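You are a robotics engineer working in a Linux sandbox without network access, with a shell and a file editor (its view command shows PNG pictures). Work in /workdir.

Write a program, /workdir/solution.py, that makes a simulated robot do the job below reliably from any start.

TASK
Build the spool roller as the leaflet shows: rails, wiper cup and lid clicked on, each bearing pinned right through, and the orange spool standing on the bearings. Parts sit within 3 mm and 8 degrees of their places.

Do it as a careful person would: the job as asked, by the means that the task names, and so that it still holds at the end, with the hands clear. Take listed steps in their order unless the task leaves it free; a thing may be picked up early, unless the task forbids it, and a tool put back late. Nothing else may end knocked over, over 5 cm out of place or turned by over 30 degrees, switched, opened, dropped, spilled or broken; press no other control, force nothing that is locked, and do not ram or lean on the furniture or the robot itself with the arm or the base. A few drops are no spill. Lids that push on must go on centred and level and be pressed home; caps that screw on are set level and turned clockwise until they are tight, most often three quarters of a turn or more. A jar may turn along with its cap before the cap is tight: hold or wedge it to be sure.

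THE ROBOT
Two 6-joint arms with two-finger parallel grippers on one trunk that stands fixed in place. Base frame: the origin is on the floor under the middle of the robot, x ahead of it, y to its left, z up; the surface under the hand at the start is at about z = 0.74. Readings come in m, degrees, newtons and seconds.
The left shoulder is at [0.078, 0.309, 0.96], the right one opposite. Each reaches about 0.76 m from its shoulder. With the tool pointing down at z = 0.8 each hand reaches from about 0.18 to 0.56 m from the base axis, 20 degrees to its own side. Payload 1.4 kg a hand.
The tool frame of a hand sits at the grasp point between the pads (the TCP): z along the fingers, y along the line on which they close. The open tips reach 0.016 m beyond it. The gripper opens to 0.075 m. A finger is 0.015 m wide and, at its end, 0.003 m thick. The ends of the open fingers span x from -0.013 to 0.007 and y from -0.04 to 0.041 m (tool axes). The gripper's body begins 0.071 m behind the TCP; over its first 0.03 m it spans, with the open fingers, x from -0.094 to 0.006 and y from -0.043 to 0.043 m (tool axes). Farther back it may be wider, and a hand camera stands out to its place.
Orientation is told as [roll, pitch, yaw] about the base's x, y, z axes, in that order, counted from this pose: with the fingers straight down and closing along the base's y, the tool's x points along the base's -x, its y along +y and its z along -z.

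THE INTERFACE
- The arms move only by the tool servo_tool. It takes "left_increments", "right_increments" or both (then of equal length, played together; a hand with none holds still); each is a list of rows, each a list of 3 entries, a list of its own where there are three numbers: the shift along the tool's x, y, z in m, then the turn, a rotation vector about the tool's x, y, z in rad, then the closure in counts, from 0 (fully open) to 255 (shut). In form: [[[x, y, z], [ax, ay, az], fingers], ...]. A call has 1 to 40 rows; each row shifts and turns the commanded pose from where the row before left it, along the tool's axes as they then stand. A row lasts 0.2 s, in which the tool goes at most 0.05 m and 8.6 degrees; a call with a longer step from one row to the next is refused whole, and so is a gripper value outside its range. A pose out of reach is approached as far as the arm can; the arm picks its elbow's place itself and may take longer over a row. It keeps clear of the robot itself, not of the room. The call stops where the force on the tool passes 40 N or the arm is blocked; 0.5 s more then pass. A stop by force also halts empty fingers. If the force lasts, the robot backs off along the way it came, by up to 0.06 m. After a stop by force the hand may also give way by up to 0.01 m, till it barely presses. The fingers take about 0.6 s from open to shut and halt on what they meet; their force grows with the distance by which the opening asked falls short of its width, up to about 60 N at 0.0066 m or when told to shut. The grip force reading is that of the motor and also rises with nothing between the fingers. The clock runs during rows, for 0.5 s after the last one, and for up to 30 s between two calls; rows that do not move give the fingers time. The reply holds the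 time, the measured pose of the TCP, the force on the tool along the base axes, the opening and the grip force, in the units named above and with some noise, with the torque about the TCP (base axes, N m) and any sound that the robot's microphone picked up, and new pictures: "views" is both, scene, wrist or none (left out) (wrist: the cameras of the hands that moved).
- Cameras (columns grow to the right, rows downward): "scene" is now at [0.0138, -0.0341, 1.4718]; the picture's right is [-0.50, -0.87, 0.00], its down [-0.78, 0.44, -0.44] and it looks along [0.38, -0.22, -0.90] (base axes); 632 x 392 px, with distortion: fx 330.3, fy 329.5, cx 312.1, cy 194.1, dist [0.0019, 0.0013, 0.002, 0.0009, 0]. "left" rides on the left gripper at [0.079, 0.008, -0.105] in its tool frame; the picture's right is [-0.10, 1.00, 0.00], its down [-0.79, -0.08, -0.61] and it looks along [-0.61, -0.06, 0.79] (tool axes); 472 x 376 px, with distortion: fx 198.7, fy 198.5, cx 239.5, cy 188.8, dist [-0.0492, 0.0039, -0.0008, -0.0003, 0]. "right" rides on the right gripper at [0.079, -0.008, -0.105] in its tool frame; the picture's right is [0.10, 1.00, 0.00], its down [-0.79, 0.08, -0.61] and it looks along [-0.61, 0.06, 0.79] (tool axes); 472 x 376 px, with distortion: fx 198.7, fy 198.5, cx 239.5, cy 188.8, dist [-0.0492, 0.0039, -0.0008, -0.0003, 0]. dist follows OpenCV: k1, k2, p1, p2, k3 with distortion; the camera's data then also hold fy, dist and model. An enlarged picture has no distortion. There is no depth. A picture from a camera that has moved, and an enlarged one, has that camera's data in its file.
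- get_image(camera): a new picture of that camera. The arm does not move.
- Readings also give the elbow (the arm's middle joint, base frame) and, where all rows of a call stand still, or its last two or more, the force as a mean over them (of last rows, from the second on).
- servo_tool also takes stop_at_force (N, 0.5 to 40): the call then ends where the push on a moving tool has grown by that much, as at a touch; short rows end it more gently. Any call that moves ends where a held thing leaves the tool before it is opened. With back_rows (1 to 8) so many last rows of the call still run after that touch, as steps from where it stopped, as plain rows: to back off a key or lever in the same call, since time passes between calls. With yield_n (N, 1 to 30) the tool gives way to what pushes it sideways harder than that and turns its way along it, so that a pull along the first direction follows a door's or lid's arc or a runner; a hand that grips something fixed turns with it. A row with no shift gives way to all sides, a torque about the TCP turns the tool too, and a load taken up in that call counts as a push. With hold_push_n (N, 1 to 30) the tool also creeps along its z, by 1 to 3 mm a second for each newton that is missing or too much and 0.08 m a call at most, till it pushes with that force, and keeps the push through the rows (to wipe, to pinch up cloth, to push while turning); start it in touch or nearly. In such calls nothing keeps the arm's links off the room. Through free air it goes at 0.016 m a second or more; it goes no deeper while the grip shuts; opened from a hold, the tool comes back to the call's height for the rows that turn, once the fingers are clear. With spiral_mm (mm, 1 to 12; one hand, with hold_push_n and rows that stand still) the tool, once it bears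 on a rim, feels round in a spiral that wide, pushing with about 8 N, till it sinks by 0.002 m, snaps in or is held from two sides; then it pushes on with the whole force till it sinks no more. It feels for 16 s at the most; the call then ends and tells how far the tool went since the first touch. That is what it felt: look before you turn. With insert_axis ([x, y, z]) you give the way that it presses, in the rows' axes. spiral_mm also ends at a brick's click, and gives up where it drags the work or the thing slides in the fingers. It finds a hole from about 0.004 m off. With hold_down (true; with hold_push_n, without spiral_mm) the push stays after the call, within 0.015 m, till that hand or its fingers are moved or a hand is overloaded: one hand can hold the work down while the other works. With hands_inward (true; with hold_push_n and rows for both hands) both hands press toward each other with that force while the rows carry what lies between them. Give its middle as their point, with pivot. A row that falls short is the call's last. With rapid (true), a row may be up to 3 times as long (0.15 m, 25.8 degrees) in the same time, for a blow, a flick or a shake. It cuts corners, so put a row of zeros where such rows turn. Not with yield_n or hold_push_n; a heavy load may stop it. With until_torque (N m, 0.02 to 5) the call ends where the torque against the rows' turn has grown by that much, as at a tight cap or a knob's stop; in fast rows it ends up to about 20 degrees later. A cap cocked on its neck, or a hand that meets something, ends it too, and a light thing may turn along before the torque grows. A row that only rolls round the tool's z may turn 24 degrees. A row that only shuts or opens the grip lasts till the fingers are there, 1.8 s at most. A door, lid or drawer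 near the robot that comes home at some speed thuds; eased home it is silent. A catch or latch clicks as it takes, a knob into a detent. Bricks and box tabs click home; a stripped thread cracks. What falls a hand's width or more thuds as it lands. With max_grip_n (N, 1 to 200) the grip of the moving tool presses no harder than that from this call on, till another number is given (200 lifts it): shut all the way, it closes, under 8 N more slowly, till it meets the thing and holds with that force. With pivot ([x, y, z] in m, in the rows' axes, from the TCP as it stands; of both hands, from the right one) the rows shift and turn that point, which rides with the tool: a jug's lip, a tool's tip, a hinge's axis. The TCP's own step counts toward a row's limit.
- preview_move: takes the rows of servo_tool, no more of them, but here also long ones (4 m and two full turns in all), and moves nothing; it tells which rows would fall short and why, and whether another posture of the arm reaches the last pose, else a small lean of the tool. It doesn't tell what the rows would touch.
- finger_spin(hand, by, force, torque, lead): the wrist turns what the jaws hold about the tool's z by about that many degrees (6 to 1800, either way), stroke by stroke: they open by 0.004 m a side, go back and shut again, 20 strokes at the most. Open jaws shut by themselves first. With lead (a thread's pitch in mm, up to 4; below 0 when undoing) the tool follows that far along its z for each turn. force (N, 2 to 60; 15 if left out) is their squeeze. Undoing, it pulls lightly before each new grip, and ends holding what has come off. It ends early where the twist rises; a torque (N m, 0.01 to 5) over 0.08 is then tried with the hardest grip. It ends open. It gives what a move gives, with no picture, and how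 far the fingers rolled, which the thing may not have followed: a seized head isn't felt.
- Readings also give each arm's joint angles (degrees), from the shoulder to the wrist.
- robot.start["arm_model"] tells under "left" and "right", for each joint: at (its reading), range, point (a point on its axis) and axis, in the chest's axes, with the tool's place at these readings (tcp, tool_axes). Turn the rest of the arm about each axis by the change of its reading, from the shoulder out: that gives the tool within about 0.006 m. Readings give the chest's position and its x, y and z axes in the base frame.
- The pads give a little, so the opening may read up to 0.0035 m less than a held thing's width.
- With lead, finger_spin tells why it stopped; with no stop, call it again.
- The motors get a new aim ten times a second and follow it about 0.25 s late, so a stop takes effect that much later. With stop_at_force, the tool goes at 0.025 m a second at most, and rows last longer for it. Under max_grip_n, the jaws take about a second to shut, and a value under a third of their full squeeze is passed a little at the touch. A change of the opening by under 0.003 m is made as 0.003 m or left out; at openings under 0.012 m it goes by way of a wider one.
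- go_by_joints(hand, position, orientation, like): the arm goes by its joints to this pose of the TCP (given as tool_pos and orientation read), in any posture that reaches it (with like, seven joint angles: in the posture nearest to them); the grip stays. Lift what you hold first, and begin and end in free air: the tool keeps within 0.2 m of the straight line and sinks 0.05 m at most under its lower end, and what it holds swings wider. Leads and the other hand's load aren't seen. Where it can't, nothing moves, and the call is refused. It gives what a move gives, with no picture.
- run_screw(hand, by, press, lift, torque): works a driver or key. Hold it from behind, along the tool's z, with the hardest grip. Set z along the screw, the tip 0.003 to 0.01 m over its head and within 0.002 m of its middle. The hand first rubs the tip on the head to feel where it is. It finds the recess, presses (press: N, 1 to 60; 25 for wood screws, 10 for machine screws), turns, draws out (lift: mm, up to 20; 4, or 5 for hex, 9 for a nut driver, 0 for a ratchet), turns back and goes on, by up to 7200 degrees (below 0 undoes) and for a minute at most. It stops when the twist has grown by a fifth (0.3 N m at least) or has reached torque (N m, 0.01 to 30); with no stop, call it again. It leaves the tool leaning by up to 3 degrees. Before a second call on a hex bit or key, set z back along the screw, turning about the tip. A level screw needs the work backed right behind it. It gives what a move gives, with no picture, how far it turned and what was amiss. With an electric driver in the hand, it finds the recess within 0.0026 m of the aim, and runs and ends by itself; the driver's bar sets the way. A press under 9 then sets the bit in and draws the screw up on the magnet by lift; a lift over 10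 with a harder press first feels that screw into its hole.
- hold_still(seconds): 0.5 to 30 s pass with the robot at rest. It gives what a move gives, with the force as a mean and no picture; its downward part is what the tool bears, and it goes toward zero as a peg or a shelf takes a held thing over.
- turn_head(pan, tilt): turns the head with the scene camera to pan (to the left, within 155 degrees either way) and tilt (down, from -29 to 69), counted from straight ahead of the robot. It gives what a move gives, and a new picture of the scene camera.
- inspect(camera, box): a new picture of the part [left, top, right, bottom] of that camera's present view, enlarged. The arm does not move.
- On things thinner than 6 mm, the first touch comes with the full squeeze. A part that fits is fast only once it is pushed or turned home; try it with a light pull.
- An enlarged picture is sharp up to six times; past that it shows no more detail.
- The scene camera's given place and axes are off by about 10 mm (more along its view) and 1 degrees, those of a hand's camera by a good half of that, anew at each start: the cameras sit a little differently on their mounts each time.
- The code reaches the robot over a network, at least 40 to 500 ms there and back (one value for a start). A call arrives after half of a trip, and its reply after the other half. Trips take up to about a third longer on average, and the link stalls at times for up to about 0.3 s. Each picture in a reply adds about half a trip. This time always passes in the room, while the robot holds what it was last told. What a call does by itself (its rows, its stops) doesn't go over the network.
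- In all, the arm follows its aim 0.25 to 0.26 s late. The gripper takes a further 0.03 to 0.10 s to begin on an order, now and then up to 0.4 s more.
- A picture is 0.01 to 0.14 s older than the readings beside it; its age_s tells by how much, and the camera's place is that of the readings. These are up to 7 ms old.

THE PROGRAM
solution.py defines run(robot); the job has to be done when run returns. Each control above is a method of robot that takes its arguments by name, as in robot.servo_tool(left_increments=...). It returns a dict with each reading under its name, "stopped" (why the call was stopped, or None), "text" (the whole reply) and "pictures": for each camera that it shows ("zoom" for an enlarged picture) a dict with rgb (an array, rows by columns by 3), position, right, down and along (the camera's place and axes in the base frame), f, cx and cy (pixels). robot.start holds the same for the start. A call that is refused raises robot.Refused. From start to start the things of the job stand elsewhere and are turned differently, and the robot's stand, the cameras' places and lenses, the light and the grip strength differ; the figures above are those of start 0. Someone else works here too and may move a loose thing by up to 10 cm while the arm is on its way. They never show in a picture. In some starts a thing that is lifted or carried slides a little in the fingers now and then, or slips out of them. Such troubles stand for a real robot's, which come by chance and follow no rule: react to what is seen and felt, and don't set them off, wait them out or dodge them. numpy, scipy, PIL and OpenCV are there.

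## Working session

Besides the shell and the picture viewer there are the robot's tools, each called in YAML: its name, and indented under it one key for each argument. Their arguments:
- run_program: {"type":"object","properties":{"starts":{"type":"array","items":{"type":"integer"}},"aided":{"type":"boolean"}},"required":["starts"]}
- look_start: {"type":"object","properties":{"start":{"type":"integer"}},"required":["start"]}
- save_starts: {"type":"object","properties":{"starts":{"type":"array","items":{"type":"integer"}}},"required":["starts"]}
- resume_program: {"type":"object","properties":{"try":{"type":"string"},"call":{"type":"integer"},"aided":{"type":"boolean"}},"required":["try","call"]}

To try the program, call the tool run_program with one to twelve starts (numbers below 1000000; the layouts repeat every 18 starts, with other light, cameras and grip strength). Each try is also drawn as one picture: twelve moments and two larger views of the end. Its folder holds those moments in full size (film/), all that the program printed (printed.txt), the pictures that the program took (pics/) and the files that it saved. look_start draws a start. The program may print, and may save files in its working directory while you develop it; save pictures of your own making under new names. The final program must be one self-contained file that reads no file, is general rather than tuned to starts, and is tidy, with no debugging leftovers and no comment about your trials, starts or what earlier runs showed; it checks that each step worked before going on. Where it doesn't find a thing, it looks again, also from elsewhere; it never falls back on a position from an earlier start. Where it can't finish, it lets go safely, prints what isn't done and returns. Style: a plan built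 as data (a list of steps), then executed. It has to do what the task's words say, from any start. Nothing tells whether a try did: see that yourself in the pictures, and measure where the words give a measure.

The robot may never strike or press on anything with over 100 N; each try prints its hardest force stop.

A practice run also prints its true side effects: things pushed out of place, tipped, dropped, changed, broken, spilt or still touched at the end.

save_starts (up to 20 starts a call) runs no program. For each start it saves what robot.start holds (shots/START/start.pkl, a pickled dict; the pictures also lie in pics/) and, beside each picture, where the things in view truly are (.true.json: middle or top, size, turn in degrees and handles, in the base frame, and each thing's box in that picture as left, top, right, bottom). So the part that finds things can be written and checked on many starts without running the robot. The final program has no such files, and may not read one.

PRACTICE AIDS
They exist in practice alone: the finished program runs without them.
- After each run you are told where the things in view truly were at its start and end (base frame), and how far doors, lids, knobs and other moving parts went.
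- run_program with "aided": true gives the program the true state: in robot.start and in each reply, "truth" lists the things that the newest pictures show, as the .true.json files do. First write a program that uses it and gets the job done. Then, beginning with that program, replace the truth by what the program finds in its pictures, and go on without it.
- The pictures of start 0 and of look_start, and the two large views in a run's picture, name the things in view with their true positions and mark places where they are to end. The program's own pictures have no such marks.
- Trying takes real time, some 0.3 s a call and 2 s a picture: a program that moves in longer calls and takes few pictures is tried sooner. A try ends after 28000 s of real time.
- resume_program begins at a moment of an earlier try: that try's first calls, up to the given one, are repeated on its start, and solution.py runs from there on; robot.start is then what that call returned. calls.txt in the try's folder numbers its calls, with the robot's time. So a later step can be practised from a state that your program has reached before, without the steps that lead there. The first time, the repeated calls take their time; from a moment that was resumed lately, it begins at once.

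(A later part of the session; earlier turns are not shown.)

```bash
cd /workdir && wc -l src/*.py && cat src/p1_geom.py src/p4_parts.py
```

```text
    43 src/dbg.py
   293 src/p1_geom.py
   268 src/p2_vision.py
   353 src/p3_arm.py
   172 src/p4_parts.py
   165 src/p5_survey.py
   210 src/p6_reach.py
   544 src/p7_job.py
  2048 total
"""Builds the spool roller of the leaflet.

The head camera finds the parts, the ruled mat calibrates the arms, and edge models of the parts
are fitted to the hand cameras' pictures before every grip and every fit. PLAN lists the steps.
Lengths are in metres, except where shapes and offsets are written down, which is in millimetres.
"""
from contextlib import suppress
from dataclasses import dataclass, replace
from functools import lru_cache
from itertools import product

import cv2
import numpy as np
from scipy import ndimage
from scipy.sparse.csgraph import dijkstra
from scipy.spatial import ConvexHull, KDTree
from scipy.spatial.transform import Rotation

MM = 0.001
TABLE = 0.74
EX, EY, EZ = np.eye(3)


class Trouble(Exception):
    """An attempt that did not work out."""


# ---------------------------------------------------------------- poses

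def unit(v):
    v = np.asarray(v, float)
    return v / np.maximum(np.linalg.norm(v, axis=-1, keepdims=True), 1e-12)


def pose(R=np.eye(3), p=(0, 0, 0)):
    R, p = np.asarray(R, float), np.asarray(p, float)
    T = np.zeros(np.broadcast_shapes(R.shape[:-2], p.shape[:-1]) + (4, 4))
    T[..., :3, :3], T[..., :3, 3], T[..., 3, 3] = R, p, 1
    return T


def spin(vector):
    """Rotation matrices of rotation vectors."""
    vector = np.asarray(vector, float)
    return Rotation.from_rotvec(vector.reshape(-1, 3)).as_matrix().reshape(vector.shape + (3,))


def turn(axis, degrees):
    return pose(spin(np.radians(degrees)[..., None] * np.asarray(axis)))


def shift(x=0, y=0, z=0):
    return pose(p=np.array([x, y, z]) * MM)


def moved(T, offset):
    return pose(p=offset) @ T


def twist(x):
    """The pose of six numbers: a shift and a rotation vector."""
    return pose(spin(x[..., 3:]), x[..., :3])


def untwist(T):
    turns = Rotation.from_matrix(T[..., :3, :3].reshape(-1, 3, 3)).as_rotvec()
    return np.concatenate([T[..., :3, 3], turns.reshape(T.shape[:-2] + (3,))], -1)


def inv(T):
    return np.linalg.inv(T)


def apply(T, points):
    return np.asarray(points) @ np.swapaxes(T[..., :3, :3], -1, -2) + T[..., None, :3, 3].reshape(
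        T.shape[:-2] + (1,) * (np.ndim(points) > 1) + (3,))


def angle(a, b):
    return np.degrees(np.arccos(np.clip((unit(a) * unit(b)).sum(-1), -1, 1)))


def is_near(A, B, millimetres, degrees):
    return np.abs(untwist(inv(A) @ B) / spread(millimetres, degrees)).max() < 1


def spread(millimetres, degrees):
    """Standard deviations of a pose, along and about three axes."""
    return np.r_[np.ones(3) * millimetres * MM, np.radians(np.ones(3) * degrees)]


# ---------------------------------------------------------------- shapes

def circle(centre, axis, radius, count):
    u = unit(np.cross(axis, EX if abs(axis[0]) < 0.7 else EY))
    t = np.linspace(0, 2 * np.pi, count, endpoint=False)[:, None]
    return np.asarray(centre) + radius * (np.cos(t) * u + np.sin(t) * np.cross(axis, u))


class Shape:
    """Edges to look for in pictures, and convex solids that hide things and can be bumped into."""

    def __init__(self):
        self.points, self.tangents, self.skin = np.zeros((3, 0, 3))
        self.tubes, self.solids, self.hulls = [], [], []

    def path(self, corners, closed=False):
        corners = np.array(corners, float)
        for a, b in list(zip(corners, np.roll(corners, -1, 0)))[:None if closed else -1]:
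            count = max(1, round(np.linalg.norm(b - a) / 0.7))
            t = (np.arange(count)[:, None] + 0.5) / count
            self.points = np.vstack([self.points, (a + t * (b - a)) * MM])
            self.tangents = np.vstack([self.tangents, np.tile(unit(b - a), (count, 1))])
        return self

    def ring(self, centre, axis, radius):
        points = circle(centre, axis, radius, round(9 * radius))
        self.points = np.vstack([self.points, points * MM])
        self.tangents = np.vstack([self.tangents, unit(np.cross(axis, points - centre))])
        return self

    def solid(self, corners, spacing=6):
        corners = np.array(corners, float) * MM
        hull = ConvexHull(corners)
        self.solids.append(hull.equations[np.unique(hull.equations.round(6), axis=0, return_index=True)[1]])
        self.hulls.append(corners[hull.vertices])
        skin = [corners[hull.vertices]]
        for face in corners[hull.simplices]:
            n = int(np.ptp(face, axis=0).max() / (0.7 * spacing * MM)) + 1
            skin.append(np.array([(i, j, n - i - j) for i in range(n + 1) for j in range(n + 1 - i)]) @ face / n)
        skin = np.vstack(skin)
        sparse = np.unique(np.round(skin / (spacing * MM)), axis=0, return_index=True)[1]
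        self.skin = np.vstack([self.skin, skin[np.union1d(sparse, np.arange(len(hull.vertices)))]])
        return self

    def box(self, xs, ys, zs, spacing=6):
        return self.solid(list(product(xs, ys, zs)), spacing)

    def prism(self, outline, offset):
        a = np.array(outline, float)
        self.path(a, True).path(a + offset, True)
        for corner in a:
            self.path([corner, corner + offset])
        return self.solid([*a, *(a + offset)])

    def lathe(self, profile, rings=(), origin=(0, 0, 0)):
        """A convex body turned about z from (height, radius) pairs; rings tells which of them show."""
        centres = [np.add(origin, h * EZ) for h, _ in profile]
        radii = [r for _, r in profile]
        for k in range(len(profile) - 1):
            self.tubes.append((centres[k] * MM, centres[k + 1] * MM, radii[k] * MM, radii[k + 1] * MM))
        for k in rings:
            self.ring(centres[k], EZ, radii[k])
        return self.solid(np.vstack([circle(c, EZ, r, 24) for c, r in zip(centres, radii)]))

    def edges(self, eye):
        """Points and tangents of all edges, with the outlines of round bodies as seen from the eye."""
        points, tangents = [self.points], [self.tangents]
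        for a, b, r0, r1 in self.tubes:
            out = (eye - a) * (1, 1, 0)
            facing = (r0 + (r1 - r0) * (eye - a)[2] / (b - a)[2]) / max(np.linalg.norm(out), 1e-9)
            count = max(1, round(abs(b - a)[2] / (0.7 * MM)))
            t = (np.arange(count)[:, None] + 0.5) / count
            for side in (-1, 1) if abs(facing) < 1 else ():
                n = facing * unit(out) + side * np.sqrt(1 - facing ** 2) * np.cross(EZ, unit(out))
                line = b - a + (r1 - r0) * n
                points.append(a + r0 * n + t * line)
                tangents.append(np.tile(unit(line), (count, 1)))
        return np.vstack(points), np.vstack(tangents)

    def hides(self, points, eye, grow):
        hidden = np.zeros(len(points), bool)
        for planes in self.solids:
            height = points @ planes[:, :3].T + planes[:, 3] - grow
            rate = (eye - points) @ planes[:, :3].T
            t = -height / np.where(np.abs(rate) < 1e-12, 1e-12, rate)
            hidden |= (np.where(rate < 0, t, 0).max(1, initial=0) < np.where(rate >= 0, t, 1).min(1, initial=1))
        return hidden

    def distance(self, points):
        """The least distance of the points from the solids, if under 30 mm; below zero inside."""
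        least = 30 * MM
        for planes, hull in zip(self.solids, self.hulls):
            near = points[((points > hull.min(0) - least) & (points < hull.max(0) + least)).all(1)] \
                if least > 0 else points[((points > hull.min(0)) & (points < hull.max(0))).all(1)]
            if len(near):
                least = min(least, (near @ planes[:, :3].T + planes[:, 3]).max(1).min())
        return least


def base_shape():
    s = Shape().prism([(91, 27, 0), (82, 36, 0), (-82, 36, 0), (-91, 27, 0),
                       (-91, -27, 0), (-82, -36, 0), (82, -36, 0), (91, -27, 0)], (0, 0, 11.7))
    for x, y in product((8, 38), (-20.5, 20.5)):
        s.lathe([(0, 4), (7, 4), (9, 2.75)], (0, 2), (x, y, 11.7))
    square = np.array([(1, 1, 0), (-1, 1, 0), (-1, -1, 0), (1, -1, 0)])
    foot, top = 5 * square + (-71, 0, 11.7), 3.5 * square + (-71, 0, 20.7)
    return s.prism(foot, (0, 0, 7)).path(top, True).solid([*(foot + (0, 0, 7)), *top])


def rail_shape():
    s = Shape()

    def outline(y):
        return [(-62, y, 0), (-62, y, 22), (-51, y, 35.5), (51, y, 35.5), (62, y, 22), (62, y, 0)]

    for side in (-1, 1):
        outer, inner = side * 10.25, side * 5.15
        s.path(outline(outer), True).path(outline(inner)[1:5]).solid(outline(outer) + outline(inner))
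        for end in (-1, 1):
            s.path([(end * 51, inner, 35.5), (end * 51, outer, 35.5)])
            s.ring((end * 42, outer, 27), EY, 5).ring((end * 42, inner, 27), EY, 5)
        s.path([(side * 62, -10.25, 0), (side * 62, 10.25, 0)])
        s.path([(side * 62, -10.25, 22), (side * 62, 10.25, 22)])
        s.path([(side * 57.6, -5.15, 22), (side * 57.6, 5.15, 22)])
        s.box((side * 57.6, side * 62), (-10.25, 10.25), (0, 22))
    return s.box((-26.3, 26.3), (-10.25, 10.25), (0, 21)).box((-62, 62), (-10.25, 10.25), (0, 11.3))


def bearing_shape():
    s = Shape().lathe([(-4.5, 15), (4.5, 15)], (0, 1))
    for z, radius in product((-4.5, 4.5), (5.1, 7.5, 12.7)):
        s.ring((0, 0, z), EZ, radius)
    return s


def pin_shape():
    return Shape().lathe([(-12, 7), (-11, 8), (0, 8)], (0, 2)).lathe([(0, 4.8), (20.5, 4.8), (23, 3.2)], (1, 2))


def cup_shape():
    s = Shape().lathe([(0, 14.75), (21.5, 14.75)], (0, 1)).lathe([(21.5, 12.05), (27, 12.05), (28, 11.25)], (0, 1, 2))
    return s.ring((0, 0, 28), EZ, 10)


def socket_shape():
    """The underside of the cup."""
    square = [(x * 5.15, y * 5.15, 0) for x, y in ((1, 1), (-1, 1), (-1, -1), (1, -1))]
    return Shape().path(square, True)


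def plug_shape():
    return Shape().lathe([(-13, 8.4), (-12, 9.45), (12, 9.45), (13, 8.4)], (0, 3))


def lid_shape():
    return Shape().lathe([(0, 14.75), (20, 14.75)], (0, 1)).lathe([(20, 3), (24, 3)], (1,)).ring((0, 0, 0), EZ, 12.3)


def spool_shape():
    s = Shape().lathe([(-19, 52.5), (19, 52.5)], (0, 1))
    for side in (-1, 1):
        s.lathe([(side * 19, 70), (side * 22, 70)], (0, 1))
        s.ring((0, 0, side * 22), EZ, 62).ring((0, 0, side * 22), EZ, 28.5)
    return s


def leaflet_shape():
    return Shape().prism([(0, -210, 0), (0, 210, 0), (148.5, 210, 257), (148.5, -210, 257)], (3, 0, 0))


def on_both_fingers(gap, *corners):
    return [[(x, side * (y + gap / 2), z) for x, y, z in corners] for side in (-1, 1)]


def finger_outline(gap):
    """The edges of the fingers that the hand's camera sees, in the tool's frame."""
    s = Shape()
    for line in (((6, -0.1, 15.2), (-7.3, -0.1, 15.2), (-44.9, 1.8, -28)), ((6, 3, 14.5), (6, 6.1, -3)),
                 ((6, 7.85, -12), (6, 15.4, -30)), ((6, 0.9, 15.5), (6, 2, 15.5))):
        for corners in on_both_fingers(gap, *line):
            s.path(corners)
    return s


@lru_cache(None)
def hand_shape(gap, whole=False):
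    """The fingers at an opening in mm and the gripper's plate, in the tool's frame; the whole hand
    has its motors and its camera too."""
    s = Shape().box((-94, 8), (-44, 44), (-100, -68), 14)
    knee = ((6.5, 0, -10), (6.5, 7.5, -10), (-29.5, 0, -10), (-29.5, 4, -10))
    for corners in on_both_fingers(gap, (6.3, 0, 15.5), (6.3, 3, 15.5), (-7.3, 0, 15.5), (-7.3, 2.5, 15.5), *knee):
        s.solid(corners, 2.5)
    for corners in on_both_fingers(gap, *knee, (9, 0, -65), (9, 30, -65), (-78, 0, -65), (-78, 12, -65)):
        s.solid(corners, 7)
    for corners in on_both_fingers(gap, *product((-94, 8), (0, 29), (-78, -65))):
        s.solid(corners, 12)
    if whole:
        s.box((-91, -10), (-30, 30), (-260, -100), 22).box((-140, -40), (-40, 40), (-240, -170), 30)
        s.box((-10, 80), (-14, 14), (-134, -120), 18).box((75, 110), (-22, 22), (-140, -103), 14)
    return s


# ---------------------------------------------------------------- parts, grips and seats

@dataclass
class Grip:
    hold: np.ndarray        # the part's pose in the tool's frame
    width: float            # mm
    cost: float = 0.0
    for_fitting: bool = True


def grip(anchor, closing, approach, pad, width, **more):
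    """The grip that puts a point of the part (mm) between the pads at pad (the tool's x and z, mm)."""
    R = np.c_[np.cross(closing, approach), closing, approach]
    return Grip(shift(pad[0], 0, pad[1]) @ inv(pose(R, np.array(anchor) * MM)), width, **more)


def from_above(lean):
    return spin(-np.radians(lean) * EY) @ -EZ


def all_round(anchor, closing, pad, width, step=15):
    """Grips from every side, for taking a part out of a tight spot or turning it over."""
    return [grip(anchor, closing, spin(np.radians(a) * closing) @ np.cross(closing, EX), pad, width,
                 cost=1.0, for_fitting=False) for a in range(0, 360, step)]


@dataclass
class Rest:
    """A way for a part to lie on the bench."""
    turned: np.ndarray
    yaws: range
    lift: float = 0         # mm that a holder keeps it off the table
    holder: Shape = None
    steady: bool = True     # whether the part may be set down like this
    lit_above: float = -1   # mm over the table from where it shows its colour


@dataclass(eq=False)
class Kind:
    name: str
    colour: str
    shape: Shape
    symmetries: np.ndarray
    rests: list
    grips: list
    squeeze: float = 200
    mirrors: bool = False   # it reflects its surroundings, so that its outline between the fingers can't be trusted
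    rolls: tuple = (0,)     # degrees by which the fingers may meet it askew, and set it straight as they shut

    def __post_init__(self):
        self.grips = [g for g in self.grips if hand_shape(round(g.width) + 16, True).distance(
            apply(g.hold, self.shape.skin)) > 6 * MM]

    @property
    def centre(self):
        return (self.shape.skin.min(0) + self.shape.skin.max(0)) / 2

    @property
    def size(self):
        return np.ptp(self.shape.skin, axis=0).max()

    def resting(self, rest):
        """The part's pose when it rests over the origin of the table's plane."""
        T = rest.turned @ pose(p=-self.centre)
        return moved(T, (rest.lift * MM - apply(T, self.shape.skin)[:, 2].min()) * EZ)


UPRIGHT, ON_EDGE, UPSIDE_DOWN = np.eye(4), turn(EX, 90), turn(EX, 180)
ANY_WAY, HALF_ROUND, ALL_ROUND = range(1), range(0, 180, 10), range(0, 360, 10)
ROUND = turn(EZ, np.arange(0, 360, 5))
ROUND_BOTH_WAYS = np.concatenate([ROUND, UPSIDE_DOWN @ ROUND])
LEANS = range(0, 50, 5)
CUP_RESTS = [Rest(UPRIGHT, ANY_WAY), Rest(ON_EDGE, ALL_ROUND), Rest(UPSIDE_DOWN, ANY_WAY, steady=False)]

BASE = Kind("base", "pale", base_shape(), UPRIGHT[None], [Rest(UPRIGHT, ALL_ROUND)], [])
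RAIL = Kind(
    "rail", "blue", rail_shape(), turn(EZ, [0, 180]),
    [Rest(UPRIGHT, HALF_ROUND), Rest(ON_EDGE, ALL_ROUND), Rest(turn(EY, 90), ALL_ROUND),
     Rest(UPSIDE_DOWN, HALF_ROUND, steady=False)],
    [*(grip((x, 0, 20), EY, from_above(a), (-2, 6), 20.5, cost=abs(x) / 20) for a in LEANS for x in (0, -12)),
     *(g for x in (-40, 0, 40) for g in all_round((x, 0, 18), EY, (-2, 7), 20.5)),
     *(g for closing in (EZ, -EZ) for g in all_round((25, 0, 17.75), closing, (-1, 10), 35.5))],
    rolls=(0, -7, 7, -14, 14))
BEARING = Kind(
    "bearing", "pale", bearing_shape(), ROUND_BOTH_WAYS,
    [Rest(ON_EDGE, HALF_ROUND, 3, Shape().box((-32, 32), (-14, 14), (0, 12)), lit_above=27),
     Rest(ON_EDGE, HALF_ROUND, lit_above=24), Rest(UPRIGHT, ANY_WAY)],
    [grip((0, 0, 0), EZ, EX, (1.5, 14.5), 9),
     *(grip((0, 0, 0), EY, from_above(a), (x, 14), 30, cost=1.0, for_fitting=False)
       for a, x in ((45, 3.5), (55, 3.5), (35, 3.5), (-35, -4.5)))],
    mirrors=True)
PIN = Kind(
    "pin", "pale", pin_shape(), ROUND,
    [Rest(ON_EDGE, ALL_ROUND, 11, Shape().box((-24, 24), (-17, 14), (0, 4)).box((-8, 8), (-11, -6), (0, 19))),
     Rest(turn(EX, 99), ALL_ROUND), Rest(UPRIGHT, ANY_WAY, steady=False)],
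    [*(grip((0, 0, -8.5), EY, from_above(90 + a), (-0.5, 10.5), 16, cost=abs(a - 15) / 20) for a in (5, 10, 12, 15, 20)),
     *all_round((0, 0, -5), EY, (0, 11.5), 16)])
CUP = Kind("cup", "green", cup_shape(), ROUND, CUP_RESTS,
           [*(grip((0, 0, 13), EY, from_above(a), (0, 8), 29.5) for a in LEANS),
            *all_round((0, 0, 13), EY, (0, 8), 29.5)])
PLUG = Kind("plug", "yellow", plug_shape(), ROUND_BOTH_WAYS, [Rest(UPRIGHT, ANY_WAY), Rest(ON_EDGE, HALF_ROUND)],
            [grip((0, 0, 7), EY, from_above(a), (1, 11), 18.9) for a in LEANS], squeeze=12)
LID = Kind("lid", "green", lid_shape(), ROUND, CUP_RESTS,
           [*(grip((0, 0, 12), EY, from_above(a), (0, 8), 29.5) for a in LEANS),
            *all_round((0, 0, 10), EY, (0, 10), 29.5)])
SPOOL = Kind(
    "spool", "orange", spool_shape(), ROUND_BOTH_WAYS,
    [Rest(ON_EDGE, HALF_ROUND, 6, Shape().box((-53, 53), (-28, 28), (0, 26))), Rest(ON_EDGE, HALF_ROUND, steady=False)],
    [grip((0, 0, 0), EZ, EX, (-3, 50), 44)])
KINDS = [BASE, RAIL, SPOOL, CUP, LID, PLUG, PIN, BEARING]  #D


@dataclass(eq=False)
class Part:
    kind: Kind
    pose: np.ndarray

    @property
    def body(self):
        return self.kind.shape, self.pose

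    @property
    def middle(self):
        return apply(self.pose, self.kind.centre)


@dataclass(eq=False)
class Seat:
    """A step of the plan: where a part belongs, in the base plate's frame, and how it gets there."""
    name: str
    kind: Kind
    pose: np.ndarray
    way_in: np.ndarray
    travel: float           # mm from the first touch to the seat
    let_go: float = 0       # mm short of the seat where the fingers may leave it
    clicks: bool = False    # it is pressed until it snaps
    pinched: bool = False   # it is started by hand, and then pinched home between the fingertips
    play: float = 2.5       # mm that a picture may show it off the seat
    lead: float = 0         # mm of the travel that come before the tight fit
    keyed: bool = False     # a square socket underneath has to meet a square peg

    @property
    def symmetries(self):
        return turn(EZ, range(0, 360, 90)) if self.keyed else self.kind.symmetries

    @property
    def side(self):
        return np.sign(self.pose[1, 3])

    def stand_off(self, frame):
        """The way from the seat to where the part waits while the hand looks."""
        return (12 * EZ - frame[:3, :3] @ self.way_in * (self.travel + 8)) * MM


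DECK, RAIL_WIDTH, PIN_HEAD = 11.7, 20.5, 12
AXLE = DECK + 27
SIDES = {"left": 1, "right": -1}
CORNERS = [(f"{end} {side}", x, y) for side, y in SIDES.items() for end, x in (("far", 65), ("near", -19))]

PLAN = [
    *(Seat(f"{side} rail", RAIL, shift(23, 20.5 * y, DECK), -EZ, 9, clicks=True) for side, y in SIDES.items()),
    *(Seat(f"{name} bearing", BEARING, shift(x, 20.5 * y, AXLE - 0.7) @ ON_EDGE, -EZ, 24.2, let_go=15, play=4)
      for name, x, y in CORNERS),
    *(Seat(f"{name} pin", PIN, shift(x, 30.75 * y, AXLE) @ turn(EX, 90 * y), -y * EY, 23,
           let_go=13, pinched=True, play=1.5) for name, x, y in CORNERS),
    Seat("wiper cup", CUP, shift(-71, 0, DECK), -EZ, 9, clicks=True, keyed=True),
    Seat("felt plug", PLUG, shift(-71, 0, DECK + 25), -EZ, 17, let_go=4, play=6),
    Seat("wiper lid", LID, shift(-71, 0, DECK + 22), -EZ, 16, clicks=True, lead=10),
    Seat("spool", SPOOL, shift(23, 0, AXLE + 73.9) @ ON_EDGE, -EZ, 14),
]
```

```bash
cd /workdir && cat src/p3_arm.py
```

```text
# ---------------------------------------------------------------- arms

STIFFNESS = np.array([80, 80, 80, 10, 10, 10.0])                  # N m per radian of each joint
FRICTION = np.radians([0.28, 0.25, 0.13, 0.15, 0.25, 0.25])        # how far each joint trails its aim
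PLAY = np.radians(0.13)                                            # slack in the first joint's gear
SAG = np.array([0, -0.02, 0.03, -0.05, 0, 0])                      # flex per metre of lever
ERROR_SIZES = np.r_[[0.04] * 6, [0.015] * 3, [0.012] * 2, spread(1.2, 0.5)]
FINGERS_DOWN = turn(EY, 180)
REAL_JOINTS = [0, 1, 3, 4, 5, 6]
WIDE_OPEN = 75
STRIDE = 2.5                                                       # mm that a part is fed in at a time
MOST_STRAIN = 12                                                   # mm that it may stay behind its aim
HARDEST_PUSH = 32                                                  # newtons


def dragged(drag, step):
    """Where joints stand within their friction, from -1 to 1, after a step."""
    return drag + (np.sign(step) - drag) * (1 - np.exp(-(step / np.radians(0.4)) ** 2))


class Chain:
    """An arm's nominal kinematics, with the joints counted alike for both arms."""

    def __init__(self, model, chest):
        axes, points = (np.array(model[key])[REAL_JOINTS] for key in ("axis", "point"))
        mirror = np.sign(axes[0, 2])
        self.signs, self.zero = np.array([mirror, 1, 1, 1, mirror, mirror]), np.array([0, 0, 0, 0, 90, 0])
        self.low, self.high = np.sort(np.radians(self.signs * (np.array(model["range"])[REAL_JOINTS].T - self.zero)), 0)
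        self.origin = np.array(chest) + np.r_[points[0, :2], points[1, 2]]
        wrist = points[4] + axes[4] * ((points[3] - points[4]) @ axes[4])
        links = np.diff([np.r_[points[0, :2], points[1, 2]], *points[1:4], wrist], axis=0)
        self.lengths = np.linalg.norm(links, axis=1)
        self.bend = np.radians(model["at"][1] + model["at"][3] - angle(links[2], EZ))
        self.tip = np.array(model["tool_axes"]) @ (model["tcp"] - wrist)

    def reading(self, q):
        return np.insert(np.degrees(q) * self.signs + self.zero, 2, 0).tolist()

    def frames(self, q):
        """The tool's pose, and a point on and the direction of each joint's axis."""
        q = np.moveaxis(np.asarray(q), -1, 0)[..., None]
        out, side = np.cos(q[0]) * EX + np.sin(q[0]) * EY, np.cos(q[0]) * EY - np.sin(q[0]) * EX
        points = [self.origin + 0 * out]
        for length, pitch in zip(self.lengths, (np.pi / 2, q[1], q[1] + q[2] - self.bend, q[1] + q[2] + q[3])):
            points.append(points[-1] + length * (np.sin(pitch) * out + np.cos(pitch) * EZ))
        R = spin(q[0] * EZ) @ spin(pitch * EY) @ spin(q[4] * EX)
        axes = [EZ + 0 * out, side, side, side, R[..., 0], R[..., 2]]
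        R = R @ spin(q[5] * EZ)
        return pose(R, points[-1] + R @ self.tip), np.stack(points + points[-1:], -2), np.stack(axes, -2)

    def forward(self, q):
        return self.frames(q)[0]

    def levers(self, q, point=None):
        """How the tool's centre, or another point of it, moves with each joint."""
        T, points, axes = self.frames(q)
        return np.cross(axes, (T[..., :3, 3] if point is None else point)[..., None, :] - points)

    def inverse(self, T):
        """The joints for poses of the tool; not a number where the arm is too short."""
        wrist = T[..., :3, 3] - T[..., :3, :3] @ self.tip - self.origin
        heading = np.arctan2(wrist[..., 1], wrist[..., 0])
        R = spin(-heading[..., None] * EZ) @ T[..., :3, :3]
        pitch = np.arctan2(R[..., 0, 2], R[..., 2, 2]) % (2 * np.pi)
        offset, upper, fore, hand = self.lengths
        out = np.hypot(wrist[..., 0], wrist[..., 1]) - offset - hand * np.sin(pitch)
        up = wrist[..., 2] - hand * np.cos(pitch)
        cosine = (out ** 2 + up ** 2 - upper ** 2 - fore ** 2) / (2 * upper * fore)
        elbow = np.arccos(np.where(np.abs(cosine) < 0.985, cosine, np.nan))
        shoulder = np.arctan2(out, up) - np.arctan2(fore * np.sin(elbow), upper + fore * np.cos(elbow))
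        return np.stack([heading, shoulder, elbow + self.bend, pitch - shoulder - elbow - self.bend,
                         -np.arcsin(R[..., 1, 2].clip(-1, 1)), np.arctan2(R[..., 1, 0], R[..., 1, 1])], -1)

    def room(self, q):
        """Degrees left to the nearest joint limit."""
        return np.nan_to_num(np.degrees(np.minimum(q - self.low, self.high - q).min(-1)), nan=-90)


class Arm:
    """One arm with its camera. Poses are the true ones, in the frame that the mat gives."""

    def __init__(self, robot, side):
        self.robot, self.side, self.picture = robot, side, robot.start["pictures"][side]
        self.chain = Chain(robot.start["arm_model"][side], robot.start["chest position"])
        self.q = self.aim = self.motors = self.chain.inverse(self.read_pose(robot.start))
        self.given_mount = inv(self.read_pose(robot.start)) @ camera_pose(self.picture)
        self.mount = self.given_mount
        self.errors, self.local, self.sightings = np.zeros(len(ERROR_SIZES)), np.eye(4), []
        self.drag = np.zeros(6)
        self.bias = np.zeros(6)         # how far each joint rests from its aim, friction aside
        self.closure, self.gap, self.squeeze, self.in_step = 0, WIDE_OPEN, 200, False
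        self.clicks = 0                 # how many more snaps than pops it has heard

    # ---- where the arm is

    def read_pose(self, reply):
        R = Rotation.from_euler("xyz", reply[self.side + "_orientation"], degrees=True).as_matrix()
        return pose(R, reply[self.side + "_tool_pos"]) @ FINGERS_DOWN

    def note(self, motors):
        q = np.r_[np.clip(self.q[0], motors[0] - PLAY, motors[0] + PLAY), motors[1:]]
        self.drag, self.q, self.motors = dragged(self.drag, q - self.q), q, motors

    def listen(self, reply):
        heard = str(reply.get("heard"))
        self.clicks += heard.count("snap") - heard.count("pop")

    def read(self, reply):
        self.note(self.chain.inverse(self.read_pose(reply)))
        self.gap = reply[self.side + "_finger_gap"] / MM
        self.listen(reply)
        log_reply(self, reply)  #D

    def flex(self, q, errors):
        return errors[:6] + (SAG + np.r_[0, errors[6:9], 0, 0]) * self.chain.levers(q)[..., 2]

    def model(self, q, errors):
        return moved(self.chain.forward(q + self.flex(q, errors)), np.r_[errors[9:11], 0]) @ twist(errors[11:])

    def pose_at(self, q):
        return self.model(q, self.errors) @ self.local

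    @property
    def pose(self):
        return self.pose_at(self.q)

    def miss(self, T, point):
        """The mm by which a point that rides with the tool is off the place that it has at the pose T."""
        return (apply(self.pose @ inv(T), point) - point) / MM

    def joints_for(self, T):
        true = self.chain.inverse(moved(T @ inv(twist(self.errors[11:]) @ self.local), -np.r_[self.errors[9:11], 0]))
        safe = np.nan_to_num(true)
        return true - self.flex(safe - self.flex(safe, self.errors), self.errors)

    def strain(self, offsets):
        """The mm by which offsets of the joints would shift the tool."""
        return np.linalg.norm(offsets @ self.chain.levers(self.q)) / MM

    def lean_into(self, q, force, point=None):
        """How far the joints' aims must lie beyond them for the tool to press with a force."""
        return self.chain.levers(np.nan_to_num(q), point) @ force / STIFFNESS

    def learn(self, seen):
        """Takes in a sighting of the tool's true pose and fits the arm's errors to all sightings."""
        self.sightings.append((self.q, seen))
        joints, poses = map(np.array, zip(*self.sightings[-40:]))
        for _ in range(3):
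            trials = self.errors + 1e-5 * np.eye(len(self.errors) + 1, len(self.errors), -1)
            misses = np.array([untwist(inv(self.model(joints, e)) @ poses) for e in trials]) / spread(0.8, 0.2)
            miss, J = misses[0].ravel(), (misses[1:] - misses[0]).reshape(len(self.errors), -1).T / 1e-5
            weights = 1 / np.sqrt(1 + (miss / 3) ** 2)
            self.errors = self.errors - np.linalg.solve(J.T * weights @ J + np.diag(ERROR_SIZES ** -2),
                                                        J.T * weights @ miss + self.errors / ERROR_SIZES ** 2)
        self.local = inv(self.model(self.q, self.errors)) @ seen

    # ---- looking

    def look(self, point, zoom):
        direction = apply(inv(self.pose @ self.mount), point)
        reply = self.robot.inspect(camera=self.side, box=picture_box(self.picture, direction, zoom))
        view = View(reply["pictures"]["zoom"])
        self.listen(reply)
        self.note(self.chain.inverse(view.T @ inv(self.given_mount)))
        view.T = self.pose @ self.mount
        keep_view(view, self, reply)  #D
        return view

    def take_bearings(self, view, origin, landmarks):
        """Corrects the view and the arm's pose by the mat's lines. While the arm is little known,
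        landmarks tell which of the mat's cells is which."""
        unknown = len(self.sightings) < 3
        T = locate_on_mat(view, origin, (15 if unknown else 5) * MM)
        if T is None:
            return
        if unknown:
            points, tangents = visible_edges(view, landmarks, [self.hand()])
            if len(points) < 100:
                return
            view.T, steps = T, CELL * np.array([(x, y, 0) for x, y in product(range(-2, 3), repeat=2)])
            support = edge_support(view, points - steps[:, None], tangents, 2)
            log("   cell", steps[support.argmax()], np.sort(support)[-3:])  #D
            T = moved(T, steps[support.argmax()])
        view.T = T
        self.learn(T @ inv(self.mount))
        log("   learn", self.side, "local", untwist(self.local) / spread(1, 1))  #D

    def correct(self, view, change):
        """Takes it that things which seem to have changed so in the view have not, but the hand has."""
        view.T = inv(change) @ view.T
        self.local = self.local @ inv(self.pose) @ inv(change) @ self.pose

    def hand(self, whole=False):
        return hand_shape(round(self.gap), whole), self.pose

    def find_fingers(self):
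        """Measures where the camera sits, from the outline of the open fingers."""
        view = self.look(apply(self.pose, -8 * MM * EZ), 2.2)
        frame = pose(view.T[:3, :3], self.pose[:3, 3])
        found = fit(view, [(finger_outline(self.gap), self.pose)], [], frame, spread((4, 4, 7), 0.3), seeds=8)
        if found.match > 0.6:
            self.mount = inv(found.change @ self.pose) @ view.T
        return found.match > 0.6

    # ---- moving

    def play(self, aims, pace=1.0, **options):
        """Leads the joints' aims through a list of postures; tells whether all of it was played."""
        if np.isnan(aims).any():
            return False
        rows, last = [], self.chain.forward(self.aim)
        for aim in aims:
            aim = np.clip(aim, self.chain.low + 0.01, self.chain.high - 0.01)
            way = np.linspace(self.aim, aim, 9)
            steps = untwist(inv(self.chain.forward(way[:-1])) @ self.chain.forward(way[1:])) / spread(30, 6.5)
            count = int(8 * np.linalg.norm(steps.reshape(-1, 3), axis=1).max() / pace) + 1
            for T in self.chain.forward(np.linspace(self.aim, aim, count + 1)[1:]):
                step = untwist(inv(last) @ T).tolist()
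                rows.append([step[:3], step[3:], self.closure])
                last = T
            self.aim = aim
        for first in range(0, len(rows), 40):
            reply = self.robot.servo_tool(**{self.side + "_increments": rows[first:first + 40]}, **options)
            self.read(reply)
            if reply["stopped"] or " short" in reply["text"]:
                self.aim, self.bias, self.in_step = self.q, np.zeros(6), False
                return False
        return True

    def get_in_step(self):
        """After a stop the robot's own aim is only roughly known: in free air, gives it a new one."""
        if self.in_step:
            return
        aim = np.clip(self.q, self.chain.low + 0.03, self.chain.high - 0.03)
        T = self.chain.forward(aim) @ inv(FINGERS_DOWN)
        with suppress(self.robot.Refused):
            self.read(self.robot.go_by_joints(
                hand=self.side, position=T[:3, 3].tolist(), like=self.chain.reading(aim),
                orientation=Rotation.from_matrix(T[:3, :3]).as_euler("xyz", degrees=True).tolist()))
            self.aim, self.bias, self.in_step = aim, np.zeros(6), True

    def aims_along(self, way):
        """Aims that carry the joints through the postures in spite of their friction."""
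        aims, q, drag = [], self.q, self.drag
        for goal in way:
            drag = dragged(drag, goal - q)
            self.bias = self.bias * np.exp(-self.strain(goal - q) / 120)
            aims.append(goal + self.bias + FRICTION * drag)
            q = goal
        return aims

    def is_free(self):
        """Learns by how much the joints stay behind their aims; tells whether that is as little as in free air."""
        behind = self.aim - self.q - FRICTION * self.drag
        free = self.strain(behind) < MOST_STRAIN
        self.bias = behind * free
        DBG['strains'].append(self.strain(behind))  #D
        if not free: log("   held up", behind @ self.chain.levers(self.q) / MM)  #D
        return free

    def follow(self, way, pace=1.0):
        """Goes through postures in free air; tells whether nothing held the arm up."""
        return self.play(self.aims_along(way), pace) and self.is_free()

    def move(self, T, pace=1.0):
        """Moves the tool along a straight line."""
        start = self.pose
        x = untwist(inv(start) @ T)
        count = int(max(np.linalg.norm(x[:3]) / (12 * MM), np.linalg.norm(x[3:]) / 0.08)) + 1
        way = self.joints_for(start @ twist(np.linspace(0, 1, count + 1)[1:, None] * x))
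        if self.chain.room(way).min() < -1.5:
            raise Trouble("a straight move leaves the arm's reach")
        return self.follow(way, pace)

    def aim_shifted(self, offset):
        return self.aim + np.diff(self.joints_for(moved(self.pose, [0 * offset, offset])), axis=0)[0]

    def nudge(self, offset):
        aim = self.aim_shifted(0.7 * offset)
        heading = np.sign(aim[0] - self.aim[0]) * min(1, abs(aim[0] - self.aim[0]) / np.radians(0.06))
        aim[0] += 0.7 * (PLAY * heading - abs(heading) * (self.motors[0] - self.q[0]))
        return self.play([aim]) and self.is_free()

    def settle(self, T, point, tolerance, tries):
        """Moves to a pose and corrects until a point there is within the tolerance (mm along x, y, z).
        Tells whether the way was free."""
        free = is_near(self.pose, T, 2.5, 0.8) or self.move(T)
        for _ in range(tries):
            miss = self.miss(T, point)
            log("   settle", miss)  #D
            if not free or np.linalg.norm(miss / tolerance) < 1:
                break
            free = self.nudge(-miss * MM)
        return free

    def feed(self, T, point, way, rim, goal, twisting=0):
        """Feeds a held part along a way towards the pose T, in short steps that each steer it back
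        onto the line. Where it sticks it is wiggled, and then drawn back and tried anew. The part
        enters at rim mm from T, and the feed ends at goal mm from T. Gives the mm that are left."""
        ring = circle((0, 0, 0), way, 1, 5)
        fading = np.minimum(1, np.arange(8, 0, -1) / 4)[:, None]
        stalls = steered = tries = 0
        for k in range(60):
            miss = self.miss(T, point)
            left, strain = -miss @ way, self.strain(self.aim - self.q - self.bias)
            outside = left > rim - 1.2
            log("   feed left %.1f" % left, miss + left * way, "strain %.1f" % strain, "stalls", stalls, "rot", untwist(self.pose @ inv(T))[3:] * 57.3)  #D
            if left < goal + 1.5 * (stalls > 1):
                break
            if strain > MOST_STRAIN or outside and stalls > 2:
                rim, stalls, steered, tries = max(rim, left - 0.5), 0, 0, tries + 1
                if tries > 4 or not self.move(moved(T, -way * (left + 3.5) * MM)):
                    break
                continue
            astray = left > rim + 0.8 and np.linalg.norm(miss + left * way) > 0.8 and steered < 4
            step = 0.3 if astray else 1.2 if outside and stalls else min(STRIDE, left - goal + 1.5)
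            here, ahead = self.joints_for(moved(T, -np.outer((left, left - step), way) * MM))
            aims = [self.aim + 0.6 * (here - self.q) + ahead - here]
            if stalls:
                wiggle = ring[(np.arange(8) + k) % 5] * fading
                poses = moved(self.chain.forward(aims[0]), wiggle * min(4, 1.5 + stalls) * MM)
                aims = [*self.chain.inverse(poses @ turn(EZ, twisting * wiggle @ ring[0])), *aims]
            if not self.play(aims):
                break
            reached = -self.miss(T, point) @ way
            stalls = stalls + 1 if reached < rim + 0.8 and left - reached < 0.4 * step else 0
            steered += astray
        return -self.miss(T, point) @ way

    def press(self, T, force, point, steps=1):
        """Aims at a pose, and beyond it so that a point there presses with a force."""
        q = self.joints_for(T)
        goal = self.aims_along([q])[0] + self.lean_into(q, force, point)
        return self.play(np.linspace(self.aim, goal, steps + 1)[1:])

    def click(self, T, point, way, clicks):
        """Presses harder and harder until it has heard so many clicks, and eases off; tells whether it has."""
        for force in range(5, HARDEST_PUSH + 1, 3):
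            if self.clicks >= clicks or not self.press(T, way * force, point, 2):
                break
            log("   press", force, self.miss(T, point), DBG["last"][self.side + "_ft_force"])  #D
        self.press(T, 0 * way, point, 4)
        return self.clicks >= clicks

    def set_fingers(self, gap, squeeze=200, offset=0 * EZ):
        """Brings the fingers to a gap in mm (0 shuts them), with at most the squeeze in newtons,
        while the hand shifts by the offset."""
        self.closure = round(255 * (1 - min(gap, WIDE_OPEN) / WIDE_OPEN))
        options = {"max_grip_n": squeeze} if squeeze != self.squeeze else {}
        self.squeeze = squeeze
        self.play([self.aim_shifted(offset) if offset.any() else self.aim] * 2, **options)
```

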